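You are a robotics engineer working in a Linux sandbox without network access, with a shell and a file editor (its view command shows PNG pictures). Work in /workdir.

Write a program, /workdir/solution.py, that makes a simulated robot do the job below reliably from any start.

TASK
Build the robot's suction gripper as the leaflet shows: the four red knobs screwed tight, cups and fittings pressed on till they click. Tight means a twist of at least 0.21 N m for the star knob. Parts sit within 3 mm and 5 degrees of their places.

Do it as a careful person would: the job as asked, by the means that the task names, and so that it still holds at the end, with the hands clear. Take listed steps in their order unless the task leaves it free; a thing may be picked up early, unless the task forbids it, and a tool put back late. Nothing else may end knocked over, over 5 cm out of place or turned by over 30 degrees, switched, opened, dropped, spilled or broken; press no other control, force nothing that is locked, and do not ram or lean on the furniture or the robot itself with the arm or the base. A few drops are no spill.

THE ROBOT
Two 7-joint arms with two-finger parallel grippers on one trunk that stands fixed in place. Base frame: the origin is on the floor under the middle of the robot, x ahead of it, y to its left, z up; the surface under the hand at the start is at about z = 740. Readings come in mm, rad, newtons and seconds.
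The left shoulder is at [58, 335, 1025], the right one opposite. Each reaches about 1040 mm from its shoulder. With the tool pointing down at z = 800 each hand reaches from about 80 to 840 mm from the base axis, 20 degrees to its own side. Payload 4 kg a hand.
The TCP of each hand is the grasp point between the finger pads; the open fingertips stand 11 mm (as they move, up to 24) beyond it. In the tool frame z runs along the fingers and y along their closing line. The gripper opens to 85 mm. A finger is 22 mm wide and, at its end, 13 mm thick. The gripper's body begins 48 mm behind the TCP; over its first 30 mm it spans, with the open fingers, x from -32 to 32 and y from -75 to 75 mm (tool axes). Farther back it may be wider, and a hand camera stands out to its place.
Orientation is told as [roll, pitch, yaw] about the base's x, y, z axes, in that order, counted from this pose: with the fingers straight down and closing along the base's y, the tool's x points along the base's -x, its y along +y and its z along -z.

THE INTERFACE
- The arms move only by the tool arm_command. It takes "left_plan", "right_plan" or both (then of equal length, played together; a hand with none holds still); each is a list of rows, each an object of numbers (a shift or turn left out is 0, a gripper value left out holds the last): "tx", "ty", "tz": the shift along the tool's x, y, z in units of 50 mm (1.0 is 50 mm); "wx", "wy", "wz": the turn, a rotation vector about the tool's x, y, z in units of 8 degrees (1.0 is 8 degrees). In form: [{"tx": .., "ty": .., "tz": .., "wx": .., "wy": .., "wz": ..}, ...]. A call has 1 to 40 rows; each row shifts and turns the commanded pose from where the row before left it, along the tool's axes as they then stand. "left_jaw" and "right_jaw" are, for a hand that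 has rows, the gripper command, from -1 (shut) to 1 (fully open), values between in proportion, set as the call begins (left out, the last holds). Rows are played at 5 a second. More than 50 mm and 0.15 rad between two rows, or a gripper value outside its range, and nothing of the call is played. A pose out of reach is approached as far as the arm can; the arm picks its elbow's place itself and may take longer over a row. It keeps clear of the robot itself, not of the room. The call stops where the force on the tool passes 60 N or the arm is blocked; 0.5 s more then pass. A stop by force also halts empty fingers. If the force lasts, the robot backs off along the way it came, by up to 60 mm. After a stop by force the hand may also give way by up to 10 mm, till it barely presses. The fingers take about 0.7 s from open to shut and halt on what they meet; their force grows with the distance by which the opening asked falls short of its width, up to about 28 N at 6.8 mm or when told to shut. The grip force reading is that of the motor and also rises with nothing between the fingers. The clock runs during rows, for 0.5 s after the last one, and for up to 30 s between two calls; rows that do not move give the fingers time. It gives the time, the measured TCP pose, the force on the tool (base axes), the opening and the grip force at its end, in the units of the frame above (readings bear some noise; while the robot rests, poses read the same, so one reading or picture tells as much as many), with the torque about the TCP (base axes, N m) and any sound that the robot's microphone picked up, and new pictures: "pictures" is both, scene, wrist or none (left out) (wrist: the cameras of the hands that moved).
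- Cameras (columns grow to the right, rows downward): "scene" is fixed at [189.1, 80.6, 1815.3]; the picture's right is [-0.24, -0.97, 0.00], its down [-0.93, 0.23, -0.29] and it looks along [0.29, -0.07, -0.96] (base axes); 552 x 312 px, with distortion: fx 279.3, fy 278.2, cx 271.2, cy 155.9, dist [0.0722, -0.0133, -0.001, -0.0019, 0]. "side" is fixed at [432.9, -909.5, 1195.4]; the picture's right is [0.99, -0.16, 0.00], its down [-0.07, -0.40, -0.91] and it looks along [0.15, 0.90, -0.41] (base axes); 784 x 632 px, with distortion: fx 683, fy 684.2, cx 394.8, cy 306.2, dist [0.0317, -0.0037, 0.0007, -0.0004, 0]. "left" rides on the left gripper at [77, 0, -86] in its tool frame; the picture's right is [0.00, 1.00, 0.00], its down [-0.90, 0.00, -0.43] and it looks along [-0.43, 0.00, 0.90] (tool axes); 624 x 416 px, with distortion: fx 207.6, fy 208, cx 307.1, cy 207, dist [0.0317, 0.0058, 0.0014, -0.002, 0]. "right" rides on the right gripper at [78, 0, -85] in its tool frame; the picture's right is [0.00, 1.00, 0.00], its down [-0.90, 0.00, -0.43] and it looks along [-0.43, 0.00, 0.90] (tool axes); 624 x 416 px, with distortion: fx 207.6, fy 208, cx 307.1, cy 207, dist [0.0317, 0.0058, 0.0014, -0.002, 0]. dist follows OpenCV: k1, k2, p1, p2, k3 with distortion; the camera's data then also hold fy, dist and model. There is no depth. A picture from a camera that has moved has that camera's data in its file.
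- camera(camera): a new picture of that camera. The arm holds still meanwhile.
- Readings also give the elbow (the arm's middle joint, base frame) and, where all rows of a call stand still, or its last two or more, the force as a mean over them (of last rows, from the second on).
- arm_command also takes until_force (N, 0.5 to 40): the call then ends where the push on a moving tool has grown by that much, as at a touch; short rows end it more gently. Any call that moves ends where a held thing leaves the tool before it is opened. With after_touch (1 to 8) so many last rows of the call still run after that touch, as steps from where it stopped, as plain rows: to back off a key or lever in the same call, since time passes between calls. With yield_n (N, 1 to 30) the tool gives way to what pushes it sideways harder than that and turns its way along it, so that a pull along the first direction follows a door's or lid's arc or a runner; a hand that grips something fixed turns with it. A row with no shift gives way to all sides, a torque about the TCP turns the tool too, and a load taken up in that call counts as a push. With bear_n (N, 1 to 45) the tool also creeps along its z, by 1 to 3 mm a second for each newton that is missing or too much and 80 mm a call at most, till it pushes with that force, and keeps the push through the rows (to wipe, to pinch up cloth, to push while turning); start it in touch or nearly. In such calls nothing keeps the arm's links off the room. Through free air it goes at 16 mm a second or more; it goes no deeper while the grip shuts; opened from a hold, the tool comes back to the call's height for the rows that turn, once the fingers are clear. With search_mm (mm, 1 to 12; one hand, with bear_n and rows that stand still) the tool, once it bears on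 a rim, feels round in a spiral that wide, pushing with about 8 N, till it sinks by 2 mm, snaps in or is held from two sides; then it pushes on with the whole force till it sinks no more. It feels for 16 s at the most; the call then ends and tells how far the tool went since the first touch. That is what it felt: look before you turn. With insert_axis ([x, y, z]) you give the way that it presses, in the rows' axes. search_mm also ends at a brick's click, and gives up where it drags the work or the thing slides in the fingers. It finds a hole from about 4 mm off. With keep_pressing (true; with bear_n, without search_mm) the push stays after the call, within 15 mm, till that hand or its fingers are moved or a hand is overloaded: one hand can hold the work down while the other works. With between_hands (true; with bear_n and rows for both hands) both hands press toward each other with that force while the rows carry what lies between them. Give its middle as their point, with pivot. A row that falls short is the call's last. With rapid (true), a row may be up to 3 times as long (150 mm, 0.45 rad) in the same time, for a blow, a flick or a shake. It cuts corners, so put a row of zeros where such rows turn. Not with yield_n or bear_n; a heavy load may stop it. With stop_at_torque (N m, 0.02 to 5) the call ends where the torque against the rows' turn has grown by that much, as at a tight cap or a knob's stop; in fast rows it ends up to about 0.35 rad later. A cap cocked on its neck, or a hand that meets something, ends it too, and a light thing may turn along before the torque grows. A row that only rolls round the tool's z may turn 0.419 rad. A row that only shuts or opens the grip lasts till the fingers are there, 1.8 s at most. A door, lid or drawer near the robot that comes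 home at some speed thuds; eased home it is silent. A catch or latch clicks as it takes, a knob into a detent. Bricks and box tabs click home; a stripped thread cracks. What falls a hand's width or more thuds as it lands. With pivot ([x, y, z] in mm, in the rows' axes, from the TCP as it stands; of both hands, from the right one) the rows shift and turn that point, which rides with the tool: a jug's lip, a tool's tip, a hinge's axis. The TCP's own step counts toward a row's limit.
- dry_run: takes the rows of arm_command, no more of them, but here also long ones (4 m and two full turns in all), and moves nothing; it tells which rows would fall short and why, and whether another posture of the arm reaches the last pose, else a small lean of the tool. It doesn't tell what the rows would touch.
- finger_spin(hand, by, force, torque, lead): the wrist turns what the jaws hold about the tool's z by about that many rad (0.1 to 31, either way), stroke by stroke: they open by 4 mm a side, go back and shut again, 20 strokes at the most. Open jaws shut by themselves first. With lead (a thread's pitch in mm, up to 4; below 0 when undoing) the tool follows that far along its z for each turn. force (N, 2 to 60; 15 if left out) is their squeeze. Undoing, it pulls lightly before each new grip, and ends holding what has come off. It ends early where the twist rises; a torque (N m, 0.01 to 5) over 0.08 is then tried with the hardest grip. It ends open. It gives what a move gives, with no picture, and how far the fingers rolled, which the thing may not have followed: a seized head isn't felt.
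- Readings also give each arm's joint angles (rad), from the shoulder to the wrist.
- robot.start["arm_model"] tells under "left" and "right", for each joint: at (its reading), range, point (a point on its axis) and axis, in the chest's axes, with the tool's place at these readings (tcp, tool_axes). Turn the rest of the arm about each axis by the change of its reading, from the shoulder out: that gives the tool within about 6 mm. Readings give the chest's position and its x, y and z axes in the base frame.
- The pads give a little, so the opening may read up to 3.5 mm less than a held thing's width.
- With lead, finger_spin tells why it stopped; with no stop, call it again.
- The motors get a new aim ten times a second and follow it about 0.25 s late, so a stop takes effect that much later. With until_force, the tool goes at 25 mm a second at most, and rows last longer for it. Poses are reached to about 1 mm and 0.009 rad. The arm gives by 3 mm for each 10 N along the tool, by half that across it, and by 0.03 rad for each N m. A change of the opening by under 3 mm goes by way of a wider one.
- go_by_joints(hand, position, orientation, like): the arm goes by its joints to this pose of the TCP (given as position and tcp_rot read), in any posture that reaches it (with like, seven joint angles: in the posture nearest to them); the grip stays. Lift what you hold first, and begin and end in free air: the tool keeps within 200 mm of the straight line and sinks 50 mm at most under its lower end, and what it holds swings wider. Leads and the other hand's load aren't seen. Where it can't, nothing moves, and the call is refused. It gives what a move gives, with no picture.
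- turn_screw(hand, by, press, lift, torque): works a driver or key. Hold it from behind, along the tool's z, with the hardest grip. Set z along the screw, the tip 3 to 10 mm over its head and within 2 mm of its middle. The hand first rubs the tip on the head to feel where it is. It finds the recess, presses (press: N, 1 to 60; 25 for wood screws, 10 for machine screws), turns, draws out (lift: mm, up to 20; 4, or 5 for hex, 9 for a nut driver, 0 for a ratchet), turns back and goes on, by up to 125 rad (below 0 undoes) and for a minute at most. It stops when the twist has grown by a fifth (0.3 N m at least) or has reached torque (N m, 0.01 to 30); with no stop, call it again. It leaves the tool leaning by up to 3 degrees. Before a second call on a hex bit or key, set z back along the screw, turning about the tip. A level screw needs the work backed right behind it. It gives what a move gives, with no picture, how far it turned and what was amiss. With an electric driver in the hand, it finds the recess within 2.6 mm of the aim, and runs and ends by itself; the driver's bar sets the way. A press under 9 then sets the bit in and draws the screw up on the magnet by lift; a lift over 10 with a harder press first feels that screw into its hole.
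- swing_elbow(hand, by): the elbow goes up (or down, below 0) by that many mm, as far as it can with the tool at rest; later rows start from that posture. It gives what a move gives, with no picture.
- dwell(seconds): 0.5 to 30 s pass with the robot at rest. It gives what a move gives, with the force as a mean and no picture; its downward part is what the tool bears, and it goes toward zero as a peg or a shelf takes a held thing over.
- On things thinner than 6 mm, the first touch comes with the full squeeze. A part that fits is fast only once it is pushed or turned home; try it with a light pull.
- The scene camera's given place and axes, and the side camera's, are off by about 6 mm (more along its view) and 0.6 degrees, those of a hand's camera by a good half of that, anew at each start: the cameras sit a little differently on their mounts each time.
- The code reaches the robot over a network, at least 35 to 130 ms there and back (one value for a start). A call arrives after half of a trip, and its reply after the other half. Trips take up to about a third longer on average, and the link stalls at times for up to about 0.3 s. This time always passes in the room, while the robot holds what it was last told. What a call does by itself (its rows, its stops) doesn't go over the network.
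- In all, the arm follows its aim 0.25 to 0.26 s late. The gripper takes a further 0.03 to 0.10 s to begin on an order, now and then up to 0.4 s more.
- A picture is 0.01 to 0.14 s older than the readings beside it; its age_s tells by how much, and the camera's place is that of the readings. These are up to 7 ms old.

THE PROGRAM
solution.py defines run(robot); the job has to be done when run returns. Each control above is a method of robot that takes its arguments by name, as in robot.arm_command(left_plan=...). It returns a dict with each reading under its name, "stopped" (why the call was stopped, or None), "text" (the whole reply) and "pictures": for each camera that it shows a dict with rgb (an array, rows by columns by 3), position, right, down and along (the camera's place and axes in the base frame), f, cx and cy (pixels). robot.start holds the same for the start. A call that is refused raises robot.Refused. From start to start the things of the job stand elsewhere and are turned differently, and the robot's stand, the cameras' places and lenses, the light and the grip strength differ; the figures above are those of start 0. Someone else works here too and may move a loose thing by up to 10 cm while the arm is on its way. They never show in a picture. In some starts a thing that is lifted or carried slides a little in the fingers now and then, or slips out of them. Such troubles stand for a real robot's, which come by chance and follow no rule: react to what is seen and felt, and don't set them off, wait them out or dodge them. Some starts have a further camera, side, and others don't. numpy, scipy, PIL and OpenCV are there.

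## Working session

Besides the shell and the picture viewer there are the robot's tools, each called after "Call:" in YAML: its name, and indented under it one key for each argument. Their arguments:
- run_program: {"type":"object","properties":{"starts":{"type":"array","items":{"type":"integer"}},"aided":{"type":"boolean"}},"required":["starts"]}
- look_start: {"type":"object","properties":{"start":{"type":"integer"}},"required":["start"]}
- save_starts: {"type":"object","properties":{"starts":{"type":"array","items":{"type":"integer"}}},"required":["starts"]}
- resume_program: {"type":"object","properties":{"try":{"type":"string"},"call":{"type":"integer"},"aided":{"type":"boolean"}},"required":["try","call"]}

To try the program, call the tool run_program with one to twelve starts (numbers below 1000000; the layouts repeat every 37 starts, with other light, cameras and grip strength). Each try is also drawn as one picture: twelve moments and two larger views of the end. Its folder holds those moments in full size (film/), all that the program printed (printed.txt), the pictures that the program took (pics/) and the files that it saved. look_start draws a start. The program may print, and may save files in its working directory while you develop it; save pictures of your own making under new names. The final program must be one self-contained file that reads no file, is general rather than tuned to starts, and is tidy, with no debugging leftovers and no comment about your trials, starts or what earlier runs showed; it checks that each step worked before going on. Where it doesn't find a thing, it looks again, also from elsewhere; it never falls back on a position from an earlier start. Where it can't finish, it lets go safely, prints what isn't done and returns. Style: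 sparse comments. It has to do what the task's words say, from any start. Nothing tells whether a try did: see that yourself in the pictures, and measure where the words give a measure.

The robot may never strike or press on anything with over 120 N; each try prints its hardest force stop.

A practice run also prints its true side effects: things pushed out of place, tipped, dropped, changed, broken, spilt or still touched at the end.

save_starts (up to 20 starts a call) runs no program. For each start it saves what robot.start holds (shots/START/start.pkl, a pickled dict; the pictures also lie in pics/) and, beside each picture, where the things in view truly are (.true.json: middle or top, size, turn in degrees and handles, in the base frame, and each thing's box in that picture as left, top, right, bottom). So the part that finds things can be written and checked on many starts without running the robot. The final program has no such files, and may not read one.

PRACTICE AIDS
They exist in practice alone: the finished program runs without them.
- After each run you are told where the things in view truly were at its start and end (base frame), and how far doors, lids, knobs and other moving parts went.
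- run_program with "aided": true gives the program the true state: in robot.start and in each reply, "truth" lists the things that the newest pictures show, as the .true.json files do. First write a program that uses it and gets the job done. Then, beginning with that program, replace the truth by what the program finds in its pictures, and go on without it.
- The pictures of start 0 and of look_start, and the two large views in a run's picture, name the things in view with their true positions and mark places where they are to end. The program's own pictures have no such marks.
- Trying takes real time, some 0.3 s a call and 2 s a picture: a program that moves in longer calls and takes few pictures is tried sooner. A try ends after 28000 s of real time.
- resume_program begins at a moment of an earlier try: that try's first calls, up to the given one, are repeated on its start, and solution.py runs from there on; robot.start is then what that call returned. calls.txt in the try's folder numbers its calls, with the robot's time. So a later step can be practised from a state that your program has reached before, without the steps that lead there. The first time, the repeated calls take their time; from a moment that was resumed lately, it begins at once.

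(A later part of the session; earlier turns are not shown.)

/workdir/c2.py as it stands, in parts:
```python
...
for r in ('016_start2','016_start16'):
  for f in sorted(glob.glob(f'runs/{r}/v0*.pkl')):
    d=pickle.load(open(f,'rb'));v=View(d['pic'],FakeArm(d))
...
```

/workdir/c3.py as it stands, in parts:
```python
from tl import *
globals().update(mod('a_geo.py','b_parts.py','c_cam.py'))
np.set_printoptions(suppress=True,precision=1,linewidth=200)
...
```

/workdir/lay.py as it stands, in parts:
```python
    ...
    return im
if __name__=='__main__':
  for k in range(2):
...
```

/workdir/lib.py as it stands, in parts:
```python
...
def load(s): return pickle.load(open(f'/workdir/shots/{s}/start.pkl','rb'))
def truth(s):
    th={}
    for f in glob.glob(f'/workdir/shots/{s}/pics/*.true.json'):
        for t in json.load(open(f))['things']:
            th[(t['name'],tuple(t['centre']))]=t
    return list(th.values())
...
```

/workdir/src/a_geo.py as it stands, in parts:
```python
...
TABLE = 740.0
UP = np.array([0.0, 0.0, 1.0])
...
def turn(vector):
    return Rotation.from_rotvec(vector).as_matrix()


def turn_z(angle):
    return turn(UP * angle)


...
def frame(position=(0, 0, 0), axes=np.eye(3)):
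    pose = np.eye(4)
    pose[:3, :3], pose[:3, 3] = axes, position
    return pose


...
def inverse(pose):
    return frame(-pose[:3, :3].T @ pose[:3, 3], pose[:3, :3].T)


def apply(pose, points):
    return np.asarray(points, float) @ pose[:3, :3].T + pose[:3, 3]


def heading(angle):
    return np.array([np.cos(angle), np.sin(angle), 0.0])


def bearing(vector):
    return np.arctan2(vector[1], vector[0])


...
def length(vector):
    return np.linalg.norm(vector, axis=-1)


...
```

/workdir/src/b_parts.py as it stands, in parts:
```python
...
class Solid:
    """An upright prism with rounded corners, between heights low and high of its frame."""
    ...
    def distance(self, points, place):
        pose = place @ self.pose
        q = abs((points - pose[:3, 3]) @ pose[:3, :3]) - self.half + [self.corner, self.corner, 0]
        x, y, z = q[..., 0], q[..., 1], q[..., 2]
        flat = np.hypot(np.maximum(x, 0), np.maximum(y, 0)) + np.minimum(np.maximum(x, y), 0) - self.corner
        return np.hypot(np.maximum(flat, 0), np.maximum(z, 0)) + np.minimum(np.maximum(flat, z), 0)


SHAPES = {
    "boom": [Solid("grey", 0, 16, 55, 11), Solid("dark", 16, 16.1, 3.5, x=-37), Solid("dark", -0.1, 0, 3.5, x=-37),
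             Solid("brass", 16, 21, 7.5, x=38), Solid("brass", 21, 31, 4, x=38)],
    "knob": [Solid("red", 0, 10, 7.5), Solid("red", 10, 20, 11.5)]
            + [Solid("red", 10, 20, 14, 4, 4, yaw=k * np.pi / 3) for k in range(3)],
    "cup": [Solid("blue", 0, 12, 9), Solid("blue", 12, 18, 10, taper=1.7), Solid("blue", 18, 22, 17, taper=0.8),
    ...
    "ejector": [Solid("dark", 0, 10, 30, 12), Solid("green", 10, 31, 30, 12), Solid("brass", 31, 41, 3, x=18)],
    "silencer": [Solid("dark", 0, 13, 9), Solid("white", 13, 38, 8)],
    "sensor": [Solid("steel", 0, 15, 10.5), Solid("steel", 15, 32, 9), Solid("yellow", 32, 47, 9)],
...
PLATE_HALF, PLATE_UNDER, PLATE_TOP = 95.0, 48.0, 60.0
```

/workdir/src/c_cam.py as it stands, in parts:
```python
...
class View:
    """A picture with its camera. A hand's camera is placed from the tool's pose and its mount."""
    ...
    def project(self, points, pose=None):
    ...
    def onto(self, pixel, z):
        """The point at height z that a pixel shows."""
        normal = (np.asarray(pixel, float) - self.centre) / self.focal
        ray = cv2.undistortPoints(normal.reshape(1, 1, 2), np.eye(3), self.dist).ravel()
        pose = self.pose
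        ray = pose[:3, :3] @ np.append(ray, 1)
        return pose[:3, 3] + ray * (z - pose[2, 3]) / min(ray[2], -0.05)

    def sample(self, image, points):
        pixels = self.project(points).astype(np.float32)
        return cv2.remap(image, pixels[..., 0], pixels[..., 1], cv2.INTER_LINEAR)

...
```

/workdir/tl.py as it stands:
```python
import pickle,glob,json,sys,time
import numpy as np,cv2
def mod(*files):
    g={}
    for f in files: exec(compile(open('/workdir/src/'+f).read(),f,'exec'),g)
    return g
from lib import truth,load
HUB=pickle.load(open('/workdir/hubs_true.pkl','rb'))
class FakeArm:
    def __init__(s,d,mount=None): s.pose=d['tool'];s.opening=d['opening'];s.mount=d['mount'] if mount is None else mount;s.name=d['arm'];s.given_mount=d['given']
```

```bash
cd /workdir/src; cat >> b_parts.py <<'EOF'
TABLE_NEAR, TABLE_FAR, TABLE_SIDE = -210.0, 540.0, 650.0
DIAGONALS = [np.pi / 4 + k * np.pi / 2 for k in range(4)]
STUD_RADIUS, STUD_TOP = 75.0, 84.0

HUB_FOOT = [Solid("dark", 0, 8, 60, 60), Solid("orange", 8, PLATE_UNDER, 42)]
HUB_TOP = ([Solid("grey", PLATE_UNDER, PLATE_TOP, PLATE_HALF, PLATE_HALF, 11),
            Solid("brass", PLATE_TOP, 71, 6, x=60), Solid("steel", PLATE_TOP, 70, 4.5, x=-60),
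            Solid("brass", PLATE_TOP, 69, 5, 23, 5)]
           + [Solid("dark", PLATE_TOP, 66, 20, 18, 0, *heading(a)[:2] * 84, yaw=a) for a in DIAGONALS]
           + [Solid("steel", PLATE_TOP, STUD_TOP, 3, 3, 3, *heading(a)[:2] * STUD_RADIUS) for a in DIAGONALS])
LEAFLET_HALF = 205.0
LEAFLET_BOARD = Solid("white", 0, 310, 3, LEAFLET_HALF, x=1)
LEAFLET_STAND = Solid("white", 0, 240, 45, LEAFLET_HALF - 5, x=45)
LEAFLET_FOOT = Solid("white", 0, 8, 70, LEAFLET_HALF, x=70)

ROUND = ("cup", "filter", "silencer", "sensor")
KEY_COLOUR = {"boom": "pale", "knob": "red", "cup": "blue", "filter": "orange", "ejector": "green",
              "sensor": "yellow", "silencer": "white"}

# The ways a part can lie when it is not upright, as turns about its x and y in degrees.
SPILLS = {
    "boom": [(90, 0), (-90, 0), (180, -9)],
    "knob": [(180, 0), (90, 0), (65, 0)],
    "cup": [(180, 0), (76, 0), (66, 0)],
    "filter": [(90, 0), (180, 0)],
    "ejector": [(90, 0), (-90, 0), (0, 90), (0, -90), (180, -12)],
    "silencer": [(91.5, 0), (180, 0)],
    "sensor": [(92.5, 0), (180, 0)],
}


def skin(kind):
    """Points along the edges of a part."""
    points = []
    for solid in SHAPES[kind]:
        for ring in np.split(solid.corners, 2):
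            for a, b in zip(ring, np.roll(ring, 1, 0)):
                points += list(np.linspace(a, b, int(length(b - a) / 6) + 1, endpoint=False))
    return np.array(points)


SKINS = {kind: skin(kind) for kind in SHAPES}
MIDDLES = {kind: UP * SKINS[kind][:, 2].max() * (0.3 if kind == "boom" else 0.5) for kind in SHAPES}


def resting(kind, axes, x, y, level=TABLE):
    """The pose of a part with these axes whose middle is over (x, y) and which lies at this level."""
    middle = axes @ MIDDLES[kind]
    return frame((x - middle[0], y - middle[1], level - (SKINS[kind] @ axes[2]).min()), axes)


class Part:
    def __init__(self, kind, pose, sureness=0.0):
        self.kind, self.pose, self.sureness = kind, pose, sureness
        self.slot, self.failures = None, 0

    @property
    def middle(self):
        return apply(self.pose, MIDDLES[self.kind])

    @property
    def upright(self):
        return self.pose[2, 2] > 0.97

    def bodies(self):
        return [(solid, self.pose) for solid in SHAPES[self.kind]]


def fingertip(opening):
    """How far the fingertips stand beyond the TCP."""
    return np.sqrt(57.5 ** 2 - (opening / 2 - 5.7) ** 2) - 33.1


def hand_pieces(opening):
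    """One half of the hand as groups of balls (x, y, z, radius) in the tool's frame."""
    tip, y = fingertip(opening), opening / 2
    pad = [(x, y + d, tip - s, 0) for x in (-11, 11) for d in (0, 7) for s in np.arange(0, 39, 4.0)]
    pad += [(x, y + d, tip, 0) for x in (-5.5, 0, 5.5) for d in (0, 7)]
    pad += [(0, y + 3.5, tip - s, 3.5) for s in (8, 16, 24, 32)]
    back = [(k * (7 + s / 7.5), y + 10 + s * 0.49, tip - s, 0) for k in (-1, 0, 1) for s in np.linspace(6, 45, 9)]
    back += [(k * 7, y + d, tip - 49, 6.5) for k in (-1, 1) for d in (8, 17, 26)]
    link = [(k * (7.5 + 6 * f), (y + 7.5) * (1 - f) + 13.2 * f, (tip - 44.5) * (1 - f) - 77.5 * f, 6)
            for k in (-1, 1) for f in np.linspace(0, 1, 9)]
    outer = [(k * 7, 69 - 6 * f, -41 - 47 * f, 7) for k in (-1, 1) for f in np.linspace(0, 1, 6)]
    palm = [(0, 10, -67, 19), (0, 13, -85, 29)]
    rest = [(84, 8, -99, 22), (55, 0, -115, 10), (60, 25, -152, 22)]
    rest += [(-55, y, -z, 0) for y in (0, 18) for z in (84, 103, 122)]
    rest += [(0, 0, -z, 39) for z in (112, 140, 165, 190)] + [(0, 0, -z, 48) for z in (230, 270, 310)]
    return [np.array(piece, float) for piece in (pad, back, link, outer, palm, rest)]


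def hand_balls(opening):
    half = np.vstack(hand_pieces(opening))
    return np.vstack([half, half[half[:, 1] > 0] * [1, -1, 1, 1]])


def gaps(poses, balls, bodies, floor=True, cap=20.0):
    """For each pose, the least distance of the balls that ride on it from the bodies and the table."""
    poses = np.reshape(poses, (-1, 4, 4))
    radii = balls[:, 3] if balls.shape[1] == 4 else np.zeros(len(balls))
    points = (balls[:, :3] @ poses[:, :3, :3].transpose(0, 2, 1) + poses[:, None, :3, 3]).astype(np.float32)
    least = np.full(len(poses), cap)
    if floor:
        least = np.minimum(least, (points[..., 2] - radii).min(1) - TABLE)
    owner = np.repeat(np.arange(len(poses)), len(balls))
    points, radii = points.reshape(-1, 3), np.tile(radii, len(poses))
    low, high = points - (radii[:, None] + cap), points + (radii[:, None] + cap)
    for solid, place in bodies:
        corners = apply(place, solid.corners)
        near = np.flatnonzero(low[:, 2] < corners[:, 2].max())
        for axis in (1, 0):
            near = near[(low[near, axis] < corners[:, axis].max()) & (high[near, axis] > corners[:, axis].min())]
        np.minimum.at(least, owner[near], solid.distance(points[near], place) - radii[near])
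    return least


EOF
cat > d_see.py <<'EOF'
# ---------------------------------------------------------------- recognising parts

NEUTRALS = ("grey", "pale", "white", "dark")


def ramp(value, middle, half):
    return np.clip((value - middle) / (2 * half) + 0.5, 0, 1)


def colour_maps(rgb, tint):
    """How much each pixel looks like each colour of the parts, judged against the table's own colour."""
    image = cv2.GaussianBlur(rgb.astype(np.float32), (0, 0), 0.6) + 4
    warm = np.log(image[..., 0] / image[..., 1]) - tint[0]
    cool = np.log(image[..., 2] / image[..., 1]) - tint[1]
    strength, hue = np.hypot(warm, cool), np.degrees(np.arctan2(-cool, warm))
    value = image.mean(2)
    table = ((strength < 0.055) & (value > 35)).astype(np.float32)
    level = np.median(value[table > 0]) if table.any() else 150.0
    value /= (cv2.GaussianBlur(value * table, (0, 0), 14) + level * 0.03) / (cv2.GaussianBlur(table, (0, 0), 14) + 0.03)

    def vivid(middle, spread, least):
        return ramp(strength, least, 0.12) * ramp(spread - abs((hue - middle + 180) % 360 - 180), 0, 4) * ramp(value, 0.16, 0.05)

    plain = 1 - ramp(strength, 0.28, 0.06)
    neutral = ramp(cool - warm, 0.085, 0.04) * plain
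    return {"red": vivid(-3, 20, 0.29), "orange": vivid(37, 19, 0.36), "yellow": vivid(82, 14, 0.45),
            "brass": vivid(68, 22, 0.2), "green": vivid(168, 25, 0.29), "blue": vivid(-125, 22, 0.34),
            "grey": neutral * ramp(value, 0.25, 0.06), "pale": neutral * ramp(value, 0.72, 0.08),
            "white": plain * np.maximum(ramp(cool - warm, 0.055, 0.03) * ramp(value, 0.62, 0.1), ramp(value, 1.2, 0.08)),
            "dark": (1 - ramp(value, 0.62, 0.12)) * np.maximum(neutral, 1 - ramp(value, 0.3, 0.08)),
            "table": (1 - ramp(strength, 0.06, 0.02)) * ramp(value, 0.35, 0.1)}


def table_tint(views, hub):
    spots = apply(hub, [[(x, y, 0) for x in range(-180, 150, 8) for y in range(-500, 500, 8)]])
    colours = np.vstack([view.sample(view.rgb, spots)[0] for view in views]) + 4.0
    tints = np.log(colours[:, ::2] / colours[:, 1:2])[colours.mean(1) > 70]
    blueness = tints[:, 1] - tints[:, 0]
    return np.median(tints[abs(blueness - np.percentile(blueness, 25)) < 0.04], 0)


def fill_hull(image, pixels, value=1):
    hull = cv2.convexHull(np.round(pixels * 16).astype(np.int32))
    cv2.fillConvexPoly(image, hull, value, shift=4)


def grow(mask, pixels):
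    return cv2.dilate(mask, cv2.getStructuringElement(cv2.MORPH_ELLIPSE, (2 * pixels + 1,) * 2))


def silhouette(view, bodies):
    mask = np.zeros(view.rgb.shape[:2], np.uint8)
    for solid, place in bodies:
        fill_outline(view, mask, apply(place, solid.corners))
    return mask


def fill_outline(view, mask, points):
    if len(points) <= 8:
        points = np.vstack([np.linspace(a, b, 24) for a, b in itertools.combinations(points, 2)])
    local = apply(inverse(view.pose), points)
    points = points[length(local[:, :2]) < 2.6 * local[:, 2]]
    if len(points) > 2:
        fill_hull(mask, view.project(points))


def hand_silhouette(view):
    mask = np.zeros(view.rgb.shape[:2], np.uint8)
    star = np.vstack([np.eye(3), -np.eye(3)])
    for piece, mirror in itertools.product(hand_pieces(view.opening)[:5], (1, -1)):
        points = (piece[:, None, :3] + piece[:, None, 3:] * star * 1.2).reshape(-1, 3) * [1, mirror, 1]
        fill_outline(view, mask, apply(view.tool, points))
    return grow(mask, 3)


class Window:
    """The patch of a picture round a part, in which poses of that part are scored."""

    def __init__(self, view, kind, pose, unknown, margin=14):
        self.view, self.kind, self.camera = view, kind, view.pose
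        self.colours = sorted({solid.colour for solid in SHAPES[kind]} - {"steel"})
        self.corners = np.vstack([solid.corners for solid in SHAPES[kind]])
        self.cuts = np.cumsum([len(solid.corners) for solid in SHAPES[kind]])[:-1]
        pixels = view.project(apply(pose, self.corners))
        self.grain = length(apply(pose, MIDDLES[kind]) - self.camera[:3, 3]) / view.focal[0]
        self.origin = np.clip(pixels.min(0) - margin / self.grain - 3, -60, 900)
        size = np.clip(pixels.max(0) + margin / self.grain + 3 - self.origin, 8, 500)
        self.zoom = min(5.0, 190 / np.sqrt(size.prod()))
        warp = np.column_stack([np.eye(2) / self.zoom, self.origin])
        size = tuple(int(n) for n in size * self.zoom)

        def cut(image):
            return cv2.warpAffine(image.astype(np.float32), warp, size, flags=cv2.INTER_LINEAR | cv2.WARP_INVERSE_MAP)

        self.known = np.array([cut(unknown(colour) == 0) for colour in self.colours])
        self.likeness = np.array([cut(view.maps[colour]) for colour in self.colours]) * self.known
        self.gain = 2 * self.likeness - self.known

    def paint(self, pose):
        labels = np.zeros(self.known.shape[1:], np.uint8)
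        pixels = (self.view.project(apply(pose, self.corners), self.camera) - self.origin) * self.zoom
        eye = apply(inverse(pose), self.camera[:3, 3])[2]
        pieces = sorted(zip(SHAPES[self.kind], np.split(pixels, self.cuts)), key=lambda p: -abs(p[0].pose[2, 3] - eye))
        for solid, points in pieces:
            fill_hull(labels, points, 99 if solid.colour == "steel" else self.colours.index(solid.colour) + 1)
        return labels

    def score(self, pose):
        labels = self.paint(pose)
        return sum(gain[labels == k + 1].sum() for k, gain in enumerate(self.gain)) / self.zoom ** 2

    def judge(self, pose):
        """How well the pose fits (0 to 1), what share of the part is in sight, and on how many pixels."""
        labels = self.paint(pose)
        painted = (labels > 0).astype(np.uint8)
        band = grow(painted, int(max(5 / self.grain, 3) * self.zoom)) > grow(painted, int(self.zoom))
        hits = sum(like[labels == k + 1].sum() for k, like in enumerate(self.likeness))
        seen = sum(known[labels == k + 1].sum() for k, known in enumerate(self.known))
        main = self.colours.index("grey" if self.kind == "boom" else KEY_COLOUR[self.kind])
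        whole = ((labels > 0) & (labels < 99)).sum()
        return hits / (seen + self.likeness[main][band].sum() + 1), seen / (whole + 1), seen / self.zoom ** 2


def nudged(kind, pose, motion):
    """The pose after a shift and a turn about the part's middle (six numbers, base axes)."""
    middle, spin = apply(pose, MIDDLES[kind]), turn(motion[3:])
    return frame(middle + motion[:3] + spin @ (pose[:3, 3] - middle), spin @ pose[:3, :3])


def table_motions(kind, pose):
    arm = {"boom": 35, "ejector": 20}.get(kind, 10)
    turns = kind not in ROUND or abs(pose[2, 2]) < 0.97
    return np.array([[1, 0, 0, 0, 0, 0], [0, 1, 0, 0, 0, 0]] + [[0, 0, 0, 0, 0, 1 / arm]] * turns)


def refine(windows, pose, motions, step=4.0, finest=0.1):
    kind = windows[0].kind

    def cost(x):
        return -sum(window.score(nudged(kind, pose, x @ motions)) for window in windows)

    x = np.zeros(len(motions))
    for size in (step, step / 3):
        simplex = np.vstack([x, x + np.eye(len(x)) * size])
        fit = minimize(cost, x, method="Nelder-Mead",
                       options=dict(initial_simplex=simplex, xatol=finest, fatol=1e9, maxfev=60 * len(x)))
        x = fit.x
    return -fit.fun, nudged(kind, pose, x @ motions)


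def best_rest(windows, spot, spills, level=TABLE):
    """The best fitting resting pose of a part whose key colour is seen near a spot."""
    kind = windows[0].kind
    found = []
    for spill in spills:
        lying = Rotation.from_euler("xy", spill, degrees=True).as_matrix()
        plain = kind in ROUND and abs(lying[2, 2]) > 0.97
        span = np.pi / 3 if kind == "knob" and abs(lying[2, 2]) > 0.97 else 2 * np.pi
        yaws = [0] if plain else np.arange(0, span, np.pi / 12 if kind in ("boom", "knob") else np.pi / 8)
        poses = [resting(kind, turn_z(yaw) @ lying, *spot[:2], level) for yaw in yaws]
        order = np.argsort([-sum(window.score(pose) for window in windows) for pose in poses])
        starts = [poses[order[0]]] + [poses[(order[0] + len(poses) // 2) % len(poses)]] * (len(poses) > 4)
        found += [refine(windows, pose, table_motions(kind, pose), finest=0.3) for pose in starts]
    return max(found, key=lambda item: item[0])


class World:
    """What is known of the table: the hub, the leaflet and the parts."""

    def __init__(self, hub):
        self.hub, self.parts, self.tints = hub, [], {}
        self.leaflet = None

    def local(self, point):
        return apply(inverse(self.hub), point)

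    def leaflet_bodies(self):
        if self.leaflet is None:
            return []
        leaning = self.leaflet @ frame(axes=turn([0, 0.5, 0]))
        return [(LEAFLET_BOARD, leaning), (LEAFLET_STAND, leaning), (LEAFLET_FOOT, self.leaflet)]

    def bodies(self, without=None):
        return ([(solid, self.hub) for solid in HUB_TOP + HUB_FOOT] + self.leaflet_bodies()
                + [body for part in self.parts if part is not without for body in part.bodies()])

    def loose(self, kind=None):
        return [part for part in self.parts if part.slot is None and kind in (None, part.kind)]

    def on_table(self, point, margin=0.0):
        x, y, _ = self.local(point).T
        free = (x > TABLE_NEAR + margin) & (x < TABLE_FAR - margin) & (abs(y) < TABLE_SIDE - margin)
        if self.leaflet is not None:
            x, y, _ = apply(inverse(self.leaflet), point).T
            free &= (x < -margin) | (abs(y) > LEAFLET_HALF + margin)
        return free

    def prepare(self, view):
        view.maps = colour_maps(view.rgb, self.tints[view.arm])
        view.hand = hand_silhouette(view)
        top = np.zeros_like(view.hand)
        fill_outline(view, top, apply(self.hub, [(x, y, 0) for x in (TABLE_NEAR + 4, TABLE_FAR)
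                                                 for y in (4 - TABLE_SIDE, TABLE_SIDE - 4)]))
        view.off_table = grow(1 - top, 2)
        return view

    def find_leaflet(self, views):
        xs, ys = np.arange(60, 520, 5.0), np.arange(-560, 561, 5.0)
        grid = apply(self.hub, np.stack(np.broadcast_arrays(xs[:, None], ys, 0.0), -1))
        seen = sum(view.sample(1.0 - view.hand, grid) for view in views)
        table = sum(view.sample(view.maps["table"] * (1.0 - view.hand), grid) for view in views)
        light = (2 * table - seen) / (seen + 0.2)
        x, y = np.mgrid[-120:121:5, -260:261:5]
        found = []
        for yaw in np.radians(np.arange(-30, 31, 1.5)):
            a, b = x * np.cos(yaw) + y * np.sin(yaw), abs(y * np.cos(yaw) - x * np.sin(yaw))
            inside = (a > 0) & (a < 30) & (b < LEAFLET_HALF)
            around = (a > -30) & (a < 15) & (b < LEAFLET_HALF + 30) & ~inside
            score = cv2.filter2D(light, -1, around / around.sum() - inside / inside.sum(), borderType=cv2.BORDER_CONSTANT)
            score[xs < 140] = -9
            i, j = np.unravel_index(score.argmax(), score.shape)
            found.append((score[i, j], xs[i], ys[j], yaw))
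        score, x, y, yaw = max(found)
        if score > 1.0:
            self.leaflet = self.hub @ frame((x, y, 0), turn_z(yaw))

    def masks(self, view, spot, without=None, above=False):
        """For each colour, the pixels that say nothing about a part at this spot."""
        eye = view.pose[:3, 3]
        front, behind = [], [(solid, self.hub) for solid in HUB_FOOT]
        (behind if above else front).extend((solid, self.hub) for solid in HUB_TOP)
        for part in self.parts:
            if part is not without and (length(part.middle - spot) < 220):
                nearer = part.slot is not None or length(part.middle - eye) < length(spot - eye)
                (front if nearer and not above else behind).extend(part.bodies())
        hidden = view.hand | grow(silhouette(view, front), 2)
        backdrop = view.off_table | silhouette(view, self.leaflet_bodies())

        def unknown(colour):
            alike = (NEUTRALS if colour in NEUTRALS else ("brass", "yellow", "orange")
                     if colour in ("brass", "yellow", "orange") else (colour,))
            mask = grow(silhouette(view, [body for body in behind if body[0].colour in alike]), 2)
            return hidden | mask | (backdrop if colour in NEUTRALS else 0)

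        return unknown

    def window(self, view, part, margin=14, above=False):
        return Window(view, part.kind, part.pose, self.masks(view, part.middle, part, above), margin)

    def sightings(self, view, kind):
        """Places on the table where the picture has a patch of this kind's key colour that no known part explains."""
        colour = KEY_COLOUR[kind]
        taken = view.hand | grow(silhouette(view, [b for b in self.bodies() if b[0] is not HUB_FOOT[0]
                                                   and (colour == "orange" or b[0] is not HUB_FOOT[1])]), 2)
        if colour in NEUTRALS:
            taken |= view.off_table
        patches = ((view.maps[colour] > 0.5) & (taken == 0)).astype(np.uint8)
        _, _, stats, centres = cv2.connectedComponentsWithStats(cv2.morphologyEx(patches, cv2.MORPH_CLOSE, np.ones((3, 3))))
        for pixels, centre in sorted(zip(stats[1:, 4], map(tuple, centres[1:])), reverse=True):
            spot = view.onto(centre, TABLE + MIDDLES[kind][2] * (1.7 if kind == "sensor" else 1.2))
            area = pixels * (length(spot - view.pose[:3, 3]) / view.focal[0]) ** 2
            if pixels >= 10 and area > (500 if kind == "boom" else 70) and self.on_table(spot):
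                yield spot

    def discover(self, view, spills=False):
        """Adds the loose parts that a picture shows and that are not known yet."""
        for kind in KEY_COLOUR:
            for spot in self.sightings(view, kind):
                if any(length((part.middle - spot)[:2]) < 16 for part in self.loose()):
                    continue
                guess = resting(kind, np.eye(3), *spot[:2])
                window = Window(view, kind, guess, self.masks(view, spot), 62 if kind == "boom" else 30)
                _, pose = best_rest([window], spot, [(0, 0)] + SPILLS[kind] * spills)
                part = Part(kind, pose)
                if self.weigh(self.window(view, part), part, pose) and self.on_table(part.middle):
                    self.parts.append(part)

    @staticmethod
    def weigh(window, part, pose):
        """Takes the pose if it fits and this picture shows the part better than those before."""
        match, share, pixels = window.judge(pose)
        if match < 0.55 or pixels < 20:
            return False
        sureness = match ** 2 * min(share, 0.9) ** 2 / window.grain
        if sureness > part.sureness:
            part.pose, part.sureness = pose, sureness
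        return True


EOF
cd ..; cat > p1.py <<'EOF'
from tl import *
globals().update(mod('a_geo.py','b_parts.py','c_cam.py','d_see.py'))
np.set_printoptions(suppress=True,precision=1,linewidth=200)
def getviews(r):
    mounts=pickle.load(open(f'runs/{r}/mounts.pkl','rb'));arms={};V=[]
    for f in sorted(glob.glob(f'runs/{r}/v0*.pkl')):
        d=pickle.load(open(f,'rb'));a=arms.setdefault(d['arm'],FakeArm(d,mounts[d['arm']]));a.pose=d['tool'];a.opening=d['opening']
        V.append(View(d['pic'],a))
    return V,arms
def report(w,s):
    T=truth(s);used=set()
    for p in w.parts:
        c=[(length(p.middle[:2]-t['centre'][:2]),i) for i,t in enumerate(T) if p.kind in t['name']];d,i=min(c)
        dy=np.degrees(bearing(p.pose[:3,0]))-T[i]['yaw'];m=60 if p.kind=='knob' else 360;dy=(dy+m/2)%m-m/2
        if d<20: used.add(i)
        if d>2.5 or (p.kind not in ROUND and abs(dy)>6) or not p.upright: print('  ',p.kind,w.local(p.middle),'err %.1f yaw %.0f sure %.2f'%(d,0 if p.kind in ROUND else dy,p.sureness),p.upright)
    print(s,len(w.parts),'missing',[(t['name'],w.local(t['centre'])) for i,t in enumerate(T) if i not in used])
def overlay(v,w):
    im=v.rgb[:,:,::-1].copy();im[v.hand>0]+=np.array([40,0,0],np.uint8)
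    im=cv2.resize(im,None,fx=2,fy=2,interpolation=cv2.INTER_CUBIC)
    for so,pl in w.bodies():
        P=apply(pl,so.corners)
        if apply(inverse(v.pose),P)[:,2].min()<20: continue
        cv2.polylines(im,[cv2.convexHull(((v.project(P)*2+.5)*16).astype(np.int32))],True,(0,255,0),1,cv2.LINE_AA,4)
    return im
if __name__=='__main__':
  for r in sys.argv[1:]:
    V,arms=getviews(r);w=World(pickle.load(open(f'runs/{r}/hub.pkl','rb')));t0=time.time()
    for a in arms.values(): w.tints[a]=table_tint([v for v in V if v.arm is a],w.hub)
    for v in V: w.prepare(v)
    w.find_leaflet(V);print('leaflet',w.local(w.leaflet[:3,3]),time.time()-t0)
    for v in V[::-1]: w.discover(v)
    print(time.time()-t0);report(w,int(r.split('start')[1]))
    cv2.imwrite('v/a.png',np.vstack([np.hstack([overlay(V[i],w) for i in row]) for row in((3,7),(10,13))]))
EOF
python3 p1.py 016_start2 016_start16
```

```text
leaflet [300. -35.   0.] 3.818525552749634Traceback (most recent call last):
  File "/workdir/p1.py", line 32, in <module>
    for v in V[::-1]: w.discover(v)
                      ~~~~~~~~~~^^^
  File "d_see.py", line 273, in discover
  File "d_see.py", line 163, in best_rest
  File "d_see.py", line 133, in table_motions
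TypeError: can't multiply sequence by non-int of type 'numpy.bool'
```

View /workdir/v/a.png

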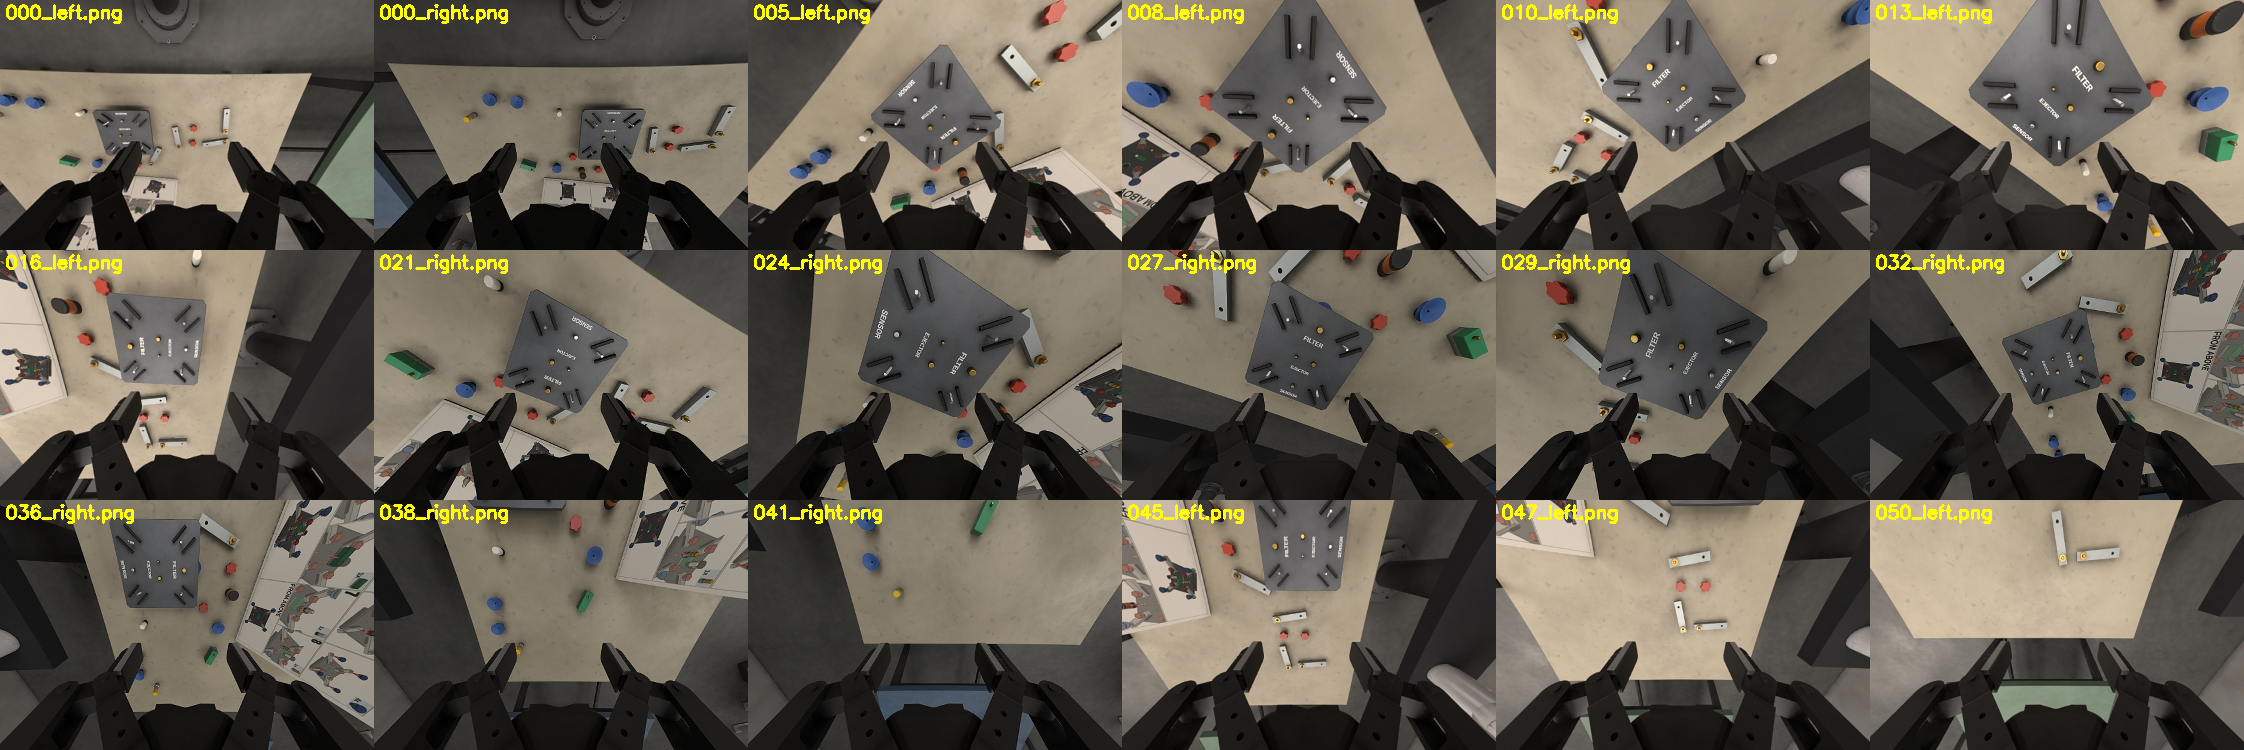

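```bash
cd /workdir; ls; ls src runs; wc -l src/*; cat src/a_geo.py src/b_parts.py
```

```text
base.py
c1.py
c2.py
c3.py
cal0.pkl
cal0.py
f1.py
g1.py
g2.py
g3.py
h1.py
hubs.pkl
hubs_true.pkl
lay.py
lib.py
m1.py
m2.py
m3.py
mont.py
p1.py
pics
runs
shots
solution.py
src
start0
tl.py
v
runs:
003_start0
004_start0
005_start0
006_start0
007_start0
008_start0
009_start0
010_start0
011_start0
012_start0
013_start0
014_start0
015_start0
016_start1
016_start16
016_start2
016_start33

src:
a_geo.py
b_parts.py
b_tmp.py
c_cam.py
d_see.py
dev.py
e_arm.py
t_survey.py
   81 src/a_geo.py
  154 src/b_parts.py
    1 src/b_tmp.py
  154 src/c_cam.py
  289 src/d_see.py
   26 src/dev.py
  142 src/e_arm.py
   28 src/t_survey.py
  875 total
"""Builds the suction gripper: booms, knobs, cups, filter, ejector, silencer, sensor."""
import itertools
from collections import namedtuple

import cv2
import numpy as np
from scipy.ndimage import map_coordinates
from scipy.optimize import least_squares, minimize
from scipy.spatial.transform import Rotation

TABLE = 740.0
UP = np.array([0.0, 0.0, 1.0])
TOOL_DOWN = np.diag([-1.0, 1.0, -1.0])


class Trouble(Exception):
    """A step did not work."""


# ---------------------------------------------------------------- geometry

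def turn(vector):
    return Rotation.from_rotvec(vector).as_matrix()


def turn_z(angle):
    return turn(UP * angle)


def turn_vector(matrix):
    return Rotation.from_matrix(matrix).as_rotvec()


def frame(position=(0, 0, 0), axes=np.eye(3)):
    pose = np.eye(4)
    pose[:3, :3], pose[:3, 3] = axes, position
    return pose


def shifted(pose, shift):
    return frame(pose[:3, 3] + shift, pose[:3, :3])


def at_height(pose, z):
    return frame((*pose[:2, 3], z), pose[:3, :3])


def inverse(pose):
    return frame(-pose[:3, :3].T @ pose[:3, 3], pose[:3, :3].T)


def apply(pose, points):
    return np.asarray(points, float) @ pose[:3, :3].T + pose[:3, 3]


def heading(angle):
    return np.array([np.cos(angle), np.sin(angle), 0.0])


def bearing(vector):
    return np.arctan2(vector[1], vector[0])


def wrap(angle):
    return (angle + np.pi) % (2 * np.pi) - np.pi


def length(vector):
    return np.linalg.norm(vector, axis=-1)


def tool_axes(yaw, lean=(0, 0, 0)):
    return turn(lean) @ turn_z(yaw) @ TOOL_DOWN


def yaw_and_lean(axes):
    lean = np.cross(-UP, axes[:, 2])
    lean *= np.arccos(np.clip(-axes[2, 2], -1, 1)) / (length(lean) + 1e-12)
    return bearing((turn(-lean) @ axes @ TOOL_DOWN)[:, 0]), lean


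# ---------------------------------------------------------------- shapes

class Solid:
    """An upright prism with rounded corners, between heights low and high of its frame."""

    def __init__(self, colour, low, high, half_x, half_y=None, corner=0.0, x=0.0, y=0.0, yaw=0.0, taper=1.0):
        if half_y is None:
            half_y = corner = half_x
        self.colour, self.corner = colour, corner * max(taper, 1)
        self.pose = frame((x, y, (low + high) / 2), turn_z(yaw))
        self.half = np.array([half_x * max(taper, 1), half_y * max(taper, 1), (high - low) / 2])
        angles = (np.arange(20) + 0.5) * np.pi / 10 if corner else (np.arange(4) + 0.5) * np.pi / 2
        ring = np.stack([np.cos(angles), np.sin(angles), 0 * angles], 1)
        ring = ring * corner + np.sign(ring) * [half_x - corner, half_y - corner, 0]
        self.corners = apply(self.pose, np.vstack([ring - UP * self.half[2], ring * taper + UP * self.half[2]]))

    def distance(self, points, place):
        pose = place @ self.pose
        q = abs((points - pose[:3, 3]) @ pose[:3, :3]) - self.half + [self.corner, self.corner, 0]
        x, y, z = q[..., 0], q[..., 1], q[..., 2]
        flat = np.hypot(np.maximum(x, 0), np.maximum(y, 0)) + np.minimum(np.maximum(x, y), 0) - self.corner
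        return np.hypot(np.maximum(flat, 0), np.maximum(z, 0)) + np.minimum(np.maximum(flat, z), 0)


SHAPES = {
    "boom": [Solid("grey", 0, 16, 55, 11), Solid("dark", 16, 16.1, 3.5, x=-37), Solid("dark", -0.1, 0, 3.5, x=-37),
             Solid("brass", 16, 21, 7.5, x=38), Solid("brass", 21, 31, 4, x=38)],
    "knob": [Solid("red", 0, 10, 7.5), Solid("red", 10, 20, 11.5)]
            + [Solid("red", 10, 20, 14, 4, 4, yaw=k * np.pi / 3) for k in range(3)],
    "cup": [Solid("blue", 0, 12, 9), Solid("blue", 12, 18, 10, taper=1.7), Solid("blue", 18, 22, 17, taper=0.8),
            Solid("blue", 22, 30, 13.6, taper=1.47)],
    "filter": [Solid("dark", 0, 14, 14), Solid("orange", 14, 35, 13), Solid("dark", 35, 42, 13.7)],
    "ejector": [Solid("dark", 0, 10, 30, 12), Solid("green", 10, 31, 30, 12), Solid("brass", 31, 41, 3, x=18)],
    "silencer": [Solid("dark", 0, 13, 9), Solid("white", 13, 38, 8)],
    "sensor": [Solid("steel", 0, 15, 10.5), Solid("steel", 15, 32, 9), Solid("yellow", 32, 47, 9)],
}

PLATE_HALF, PLATE_UNDER, PLATE_TOP = 95.0, 48.0, 60.0
TABLE_NEAR, TABLE_FAR, TABLE_SIDE = -210.0, 540.0, 650.0
DIAGONALS = [np.pi / 4 + k * np.pi / 2 for k in range(4)]
STUD_RADIUS, STUD_TOP = 75.0, 84.0

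HUB_FOOT = [Solid("dark", 0, 8, 60, 60), Solid("orange", 8, PLATE_UNDER, 42)]
HUB_TOP = ([Solid("grey", PLATE_UNDER, PLATE_TOP, PLATE_HALF, PLATE_HALF, 11),
            Solid("brass", PLATE_TOP, 71, 6, x=60), Solid("steel", PLATE_TOP, 70, 4.5, x=-60),
            Solid("brass", PLATE_TOP, 69, 5, 23, 5)]
           + [Solid("dark", PLATE_TOP, 66, 20, 18, 0, *heading(a)[:2] * 84, yaw=a) for a in DIAGONALS]
           + [Solid("steel", PLATE_TOP, STUD_TOP, 3, 3, 3, *heading(a)[:2] * STUD_RADIUS) for a in DIAGONALS])
LEAFLET_HALF = 205.0
LEAFLET_BOARD = Solid("white", 0, 310, 3, LEAFLET_HALF, x=1)
LEAFLET_STAND = Solid("white", 0, 240, 45, LEAFLET_HALF - 5, x=45)
LEAFLET_FOOT = Solid("white", 0, 8, 70, LEAFLET_HALF, x=70)

ROUND = ("cup", "filter", "silencer", "sensor")
KEY_COLOUR = {"boom": "pale", "knob": "red", "cup": "blue", "filter": "orange", "ejector": "green",
              "sensor": "yellow", "silencer": "white"}

# The ways a part can lie when it is not upright, as turns about its x and y in degrees.
SPILLS = {
    "boom": [(90, 0), (-90, 0), (180, -9)],
    "knob": [(180, 0), (90, 0), (65, 0)],
    "cup": [(180, 0), (76, 0), (66, 0)],
    "filter": [(90, 0), (180, 0)],
    "ejector": [(90, 0), (-90, 0), (0, 90), (0, -90), (180, -12)],
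    "silencer": [(91.5, 0), (180, 0)],
    "sensor": [(92.5, 0), (180, 0)],
}


def skin(kind):
    """Points along the edges of a part."""
    points = []
    for solid in SHAPES[kind]:
        for ring in np.split(solid.corners, 2):
            for a, b in zip(ring, np.roll(ring, 1, 0)):
                points += list(np.linspace(a, b, int(length(b - a) / 6) + 1, endpoint=False))
    return np.array(points)


SKINS = {kind: skin(kind) for kind in SHAPES}
MIDDLES = {kind: UP * SKINS[kind][:, 2].max() * (0.3 if kind == "boom" else 0.5) for kind in SHAPES}


def resting(kind, axes, x, y, level=TABLE):
    """The pose of a part with these axes whose middle is over (x, y) and which lies at this level."""
    middle = axes @ MIDDLES[kind]
    return frame((x - middle[0], y - middle[1], level - (SKINS[kind] @ axes[2]).min()), axes)


class Part:
    def __init__(self, kind, pose, sureness=0.0):
        self.kind, self.pose, self.sureness = kind, pose, sureness
        self.slot, self.failures = None, 0

    @property
    def middle(self):
        return apply(self.pose, MIDDLES[self.kind])

    @property
    def upright(self):
        return self.pose[2, 2] > 0.97

    def bodies(self):
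        return [(solid, self.pose) for solid in SHAPES[self.kind]]


def fingertip(opening):
    """How far the fingertips stand beyond the TCP."""
    return np.sqrt(57.5 ** 2 - (opening / 2 - 5.7) ** 2) - 33.1


def hand_pieces(opening):
    """One half of the hand as groups of balls (x, y, z, radius) in the tool's frame."""
    tip, y = fingertip(opening), opening / 2
    pad = [(x, y + d, tip - s, 0) for x in (-11, 11) for d in (0, 7) for s in np.arange(0, 39, 4.0)]
    pad += [(x, y + d, tip, 0) for x in (-5.5, 0, 5.5) for d in (0, 7)]
    pad += [(0, y + 3.5, tip - s, 3.5) for s in (8, 16, 24, 32)]
    back = [(k * (7 + s / 7.5), y + 10 + s * 0.49, tip - s, 0) for k in (-1, 0, 1) for s in np.linspace(6, 45, 9)]
    back += [(k * 7, y + d, tip - 49, 6.5) for k in (-1, 1) for d in (8, 17, 26)]
    link = [(k * (7.5 + 6 * f), (y + 7.5) * (1 - f) + 13.2 * f, (tip - 44.5) * (1 - f) - 77.5 * f, 6)
            for k in (-1, 1) for f in np.linspace(0, 1, 9)]
    outer = [(k * 7, 69 - 6 * f, -41 - 47 * f, 7) for k in (-1, 1) for f in np.linspace(0, 1, 6)]
    palm = [(0, 10, -67, 19), (0, 13, -85, 29)]
    rest = [(84, 8, -99, 22), (55, 0, -115, 10), (60, 25, -152, 22)]
    rest += [(-55, y, -z, 0) for y in (0, 18) for z in (84, 103, 122)]
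    rest += [(0, 0, -z, 39) for z in (112, 140, 165, 190)] + [(0, 0, -z, 48) for z in (230, 270, 310)]
    return [np.array(piece, float) for piece in (pad, back, link, outer, palm, rest)]


def hand_balls(opening):
    half = np.vstack(hand_pieces(opening))
    return np.vstack([half, half[half[:, 1] > 0] * [1, -1, 1, 1]])


def gaps(poses, balls, bodies, floor=True, cap=20.0):
    """For each pose, the least distance of the balls that ride on it from the bodies and the table."""
    poses = np.reshape(poses, (-1, 4, 4))
    radii = balls[:, 3] if balls.shape[1] == 4 else np.zeros(len(balls))
    points = (balls[:, :3] @ poses[:, :3, :3].transpose(0, 2, 1) + poses[:, None, :3, 3]).astype(np.float32)
    least = np.full(len(poses), cap)
    if floor:
        least = np.minimum(least, (points[..., 2] - radii).min(1) - TABLE)
    owner = np.repeat(np.arange(len(poses)), len(balls))
    points, radii = points.reshape(-1, 3), np.tile(radii, len(poses))
    low, high = points - (radii[:, None] + cap), points + (radii[:, None] + cap)
    for solid, place in bodies:
        corners = apply(place, solid.corners)
        near = np.flatnonzero(low[:, 2] < corners[:, 2].max())
        for axis in (1, 0):
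            near = near[(low[near, axis] < corners[:, axis].max()) & (high[near, axis] > corners[:, axis].min())]
        np.minimum.at(least, owner[near], solid.distance(points[near], place) - radii[near])
    return least
```

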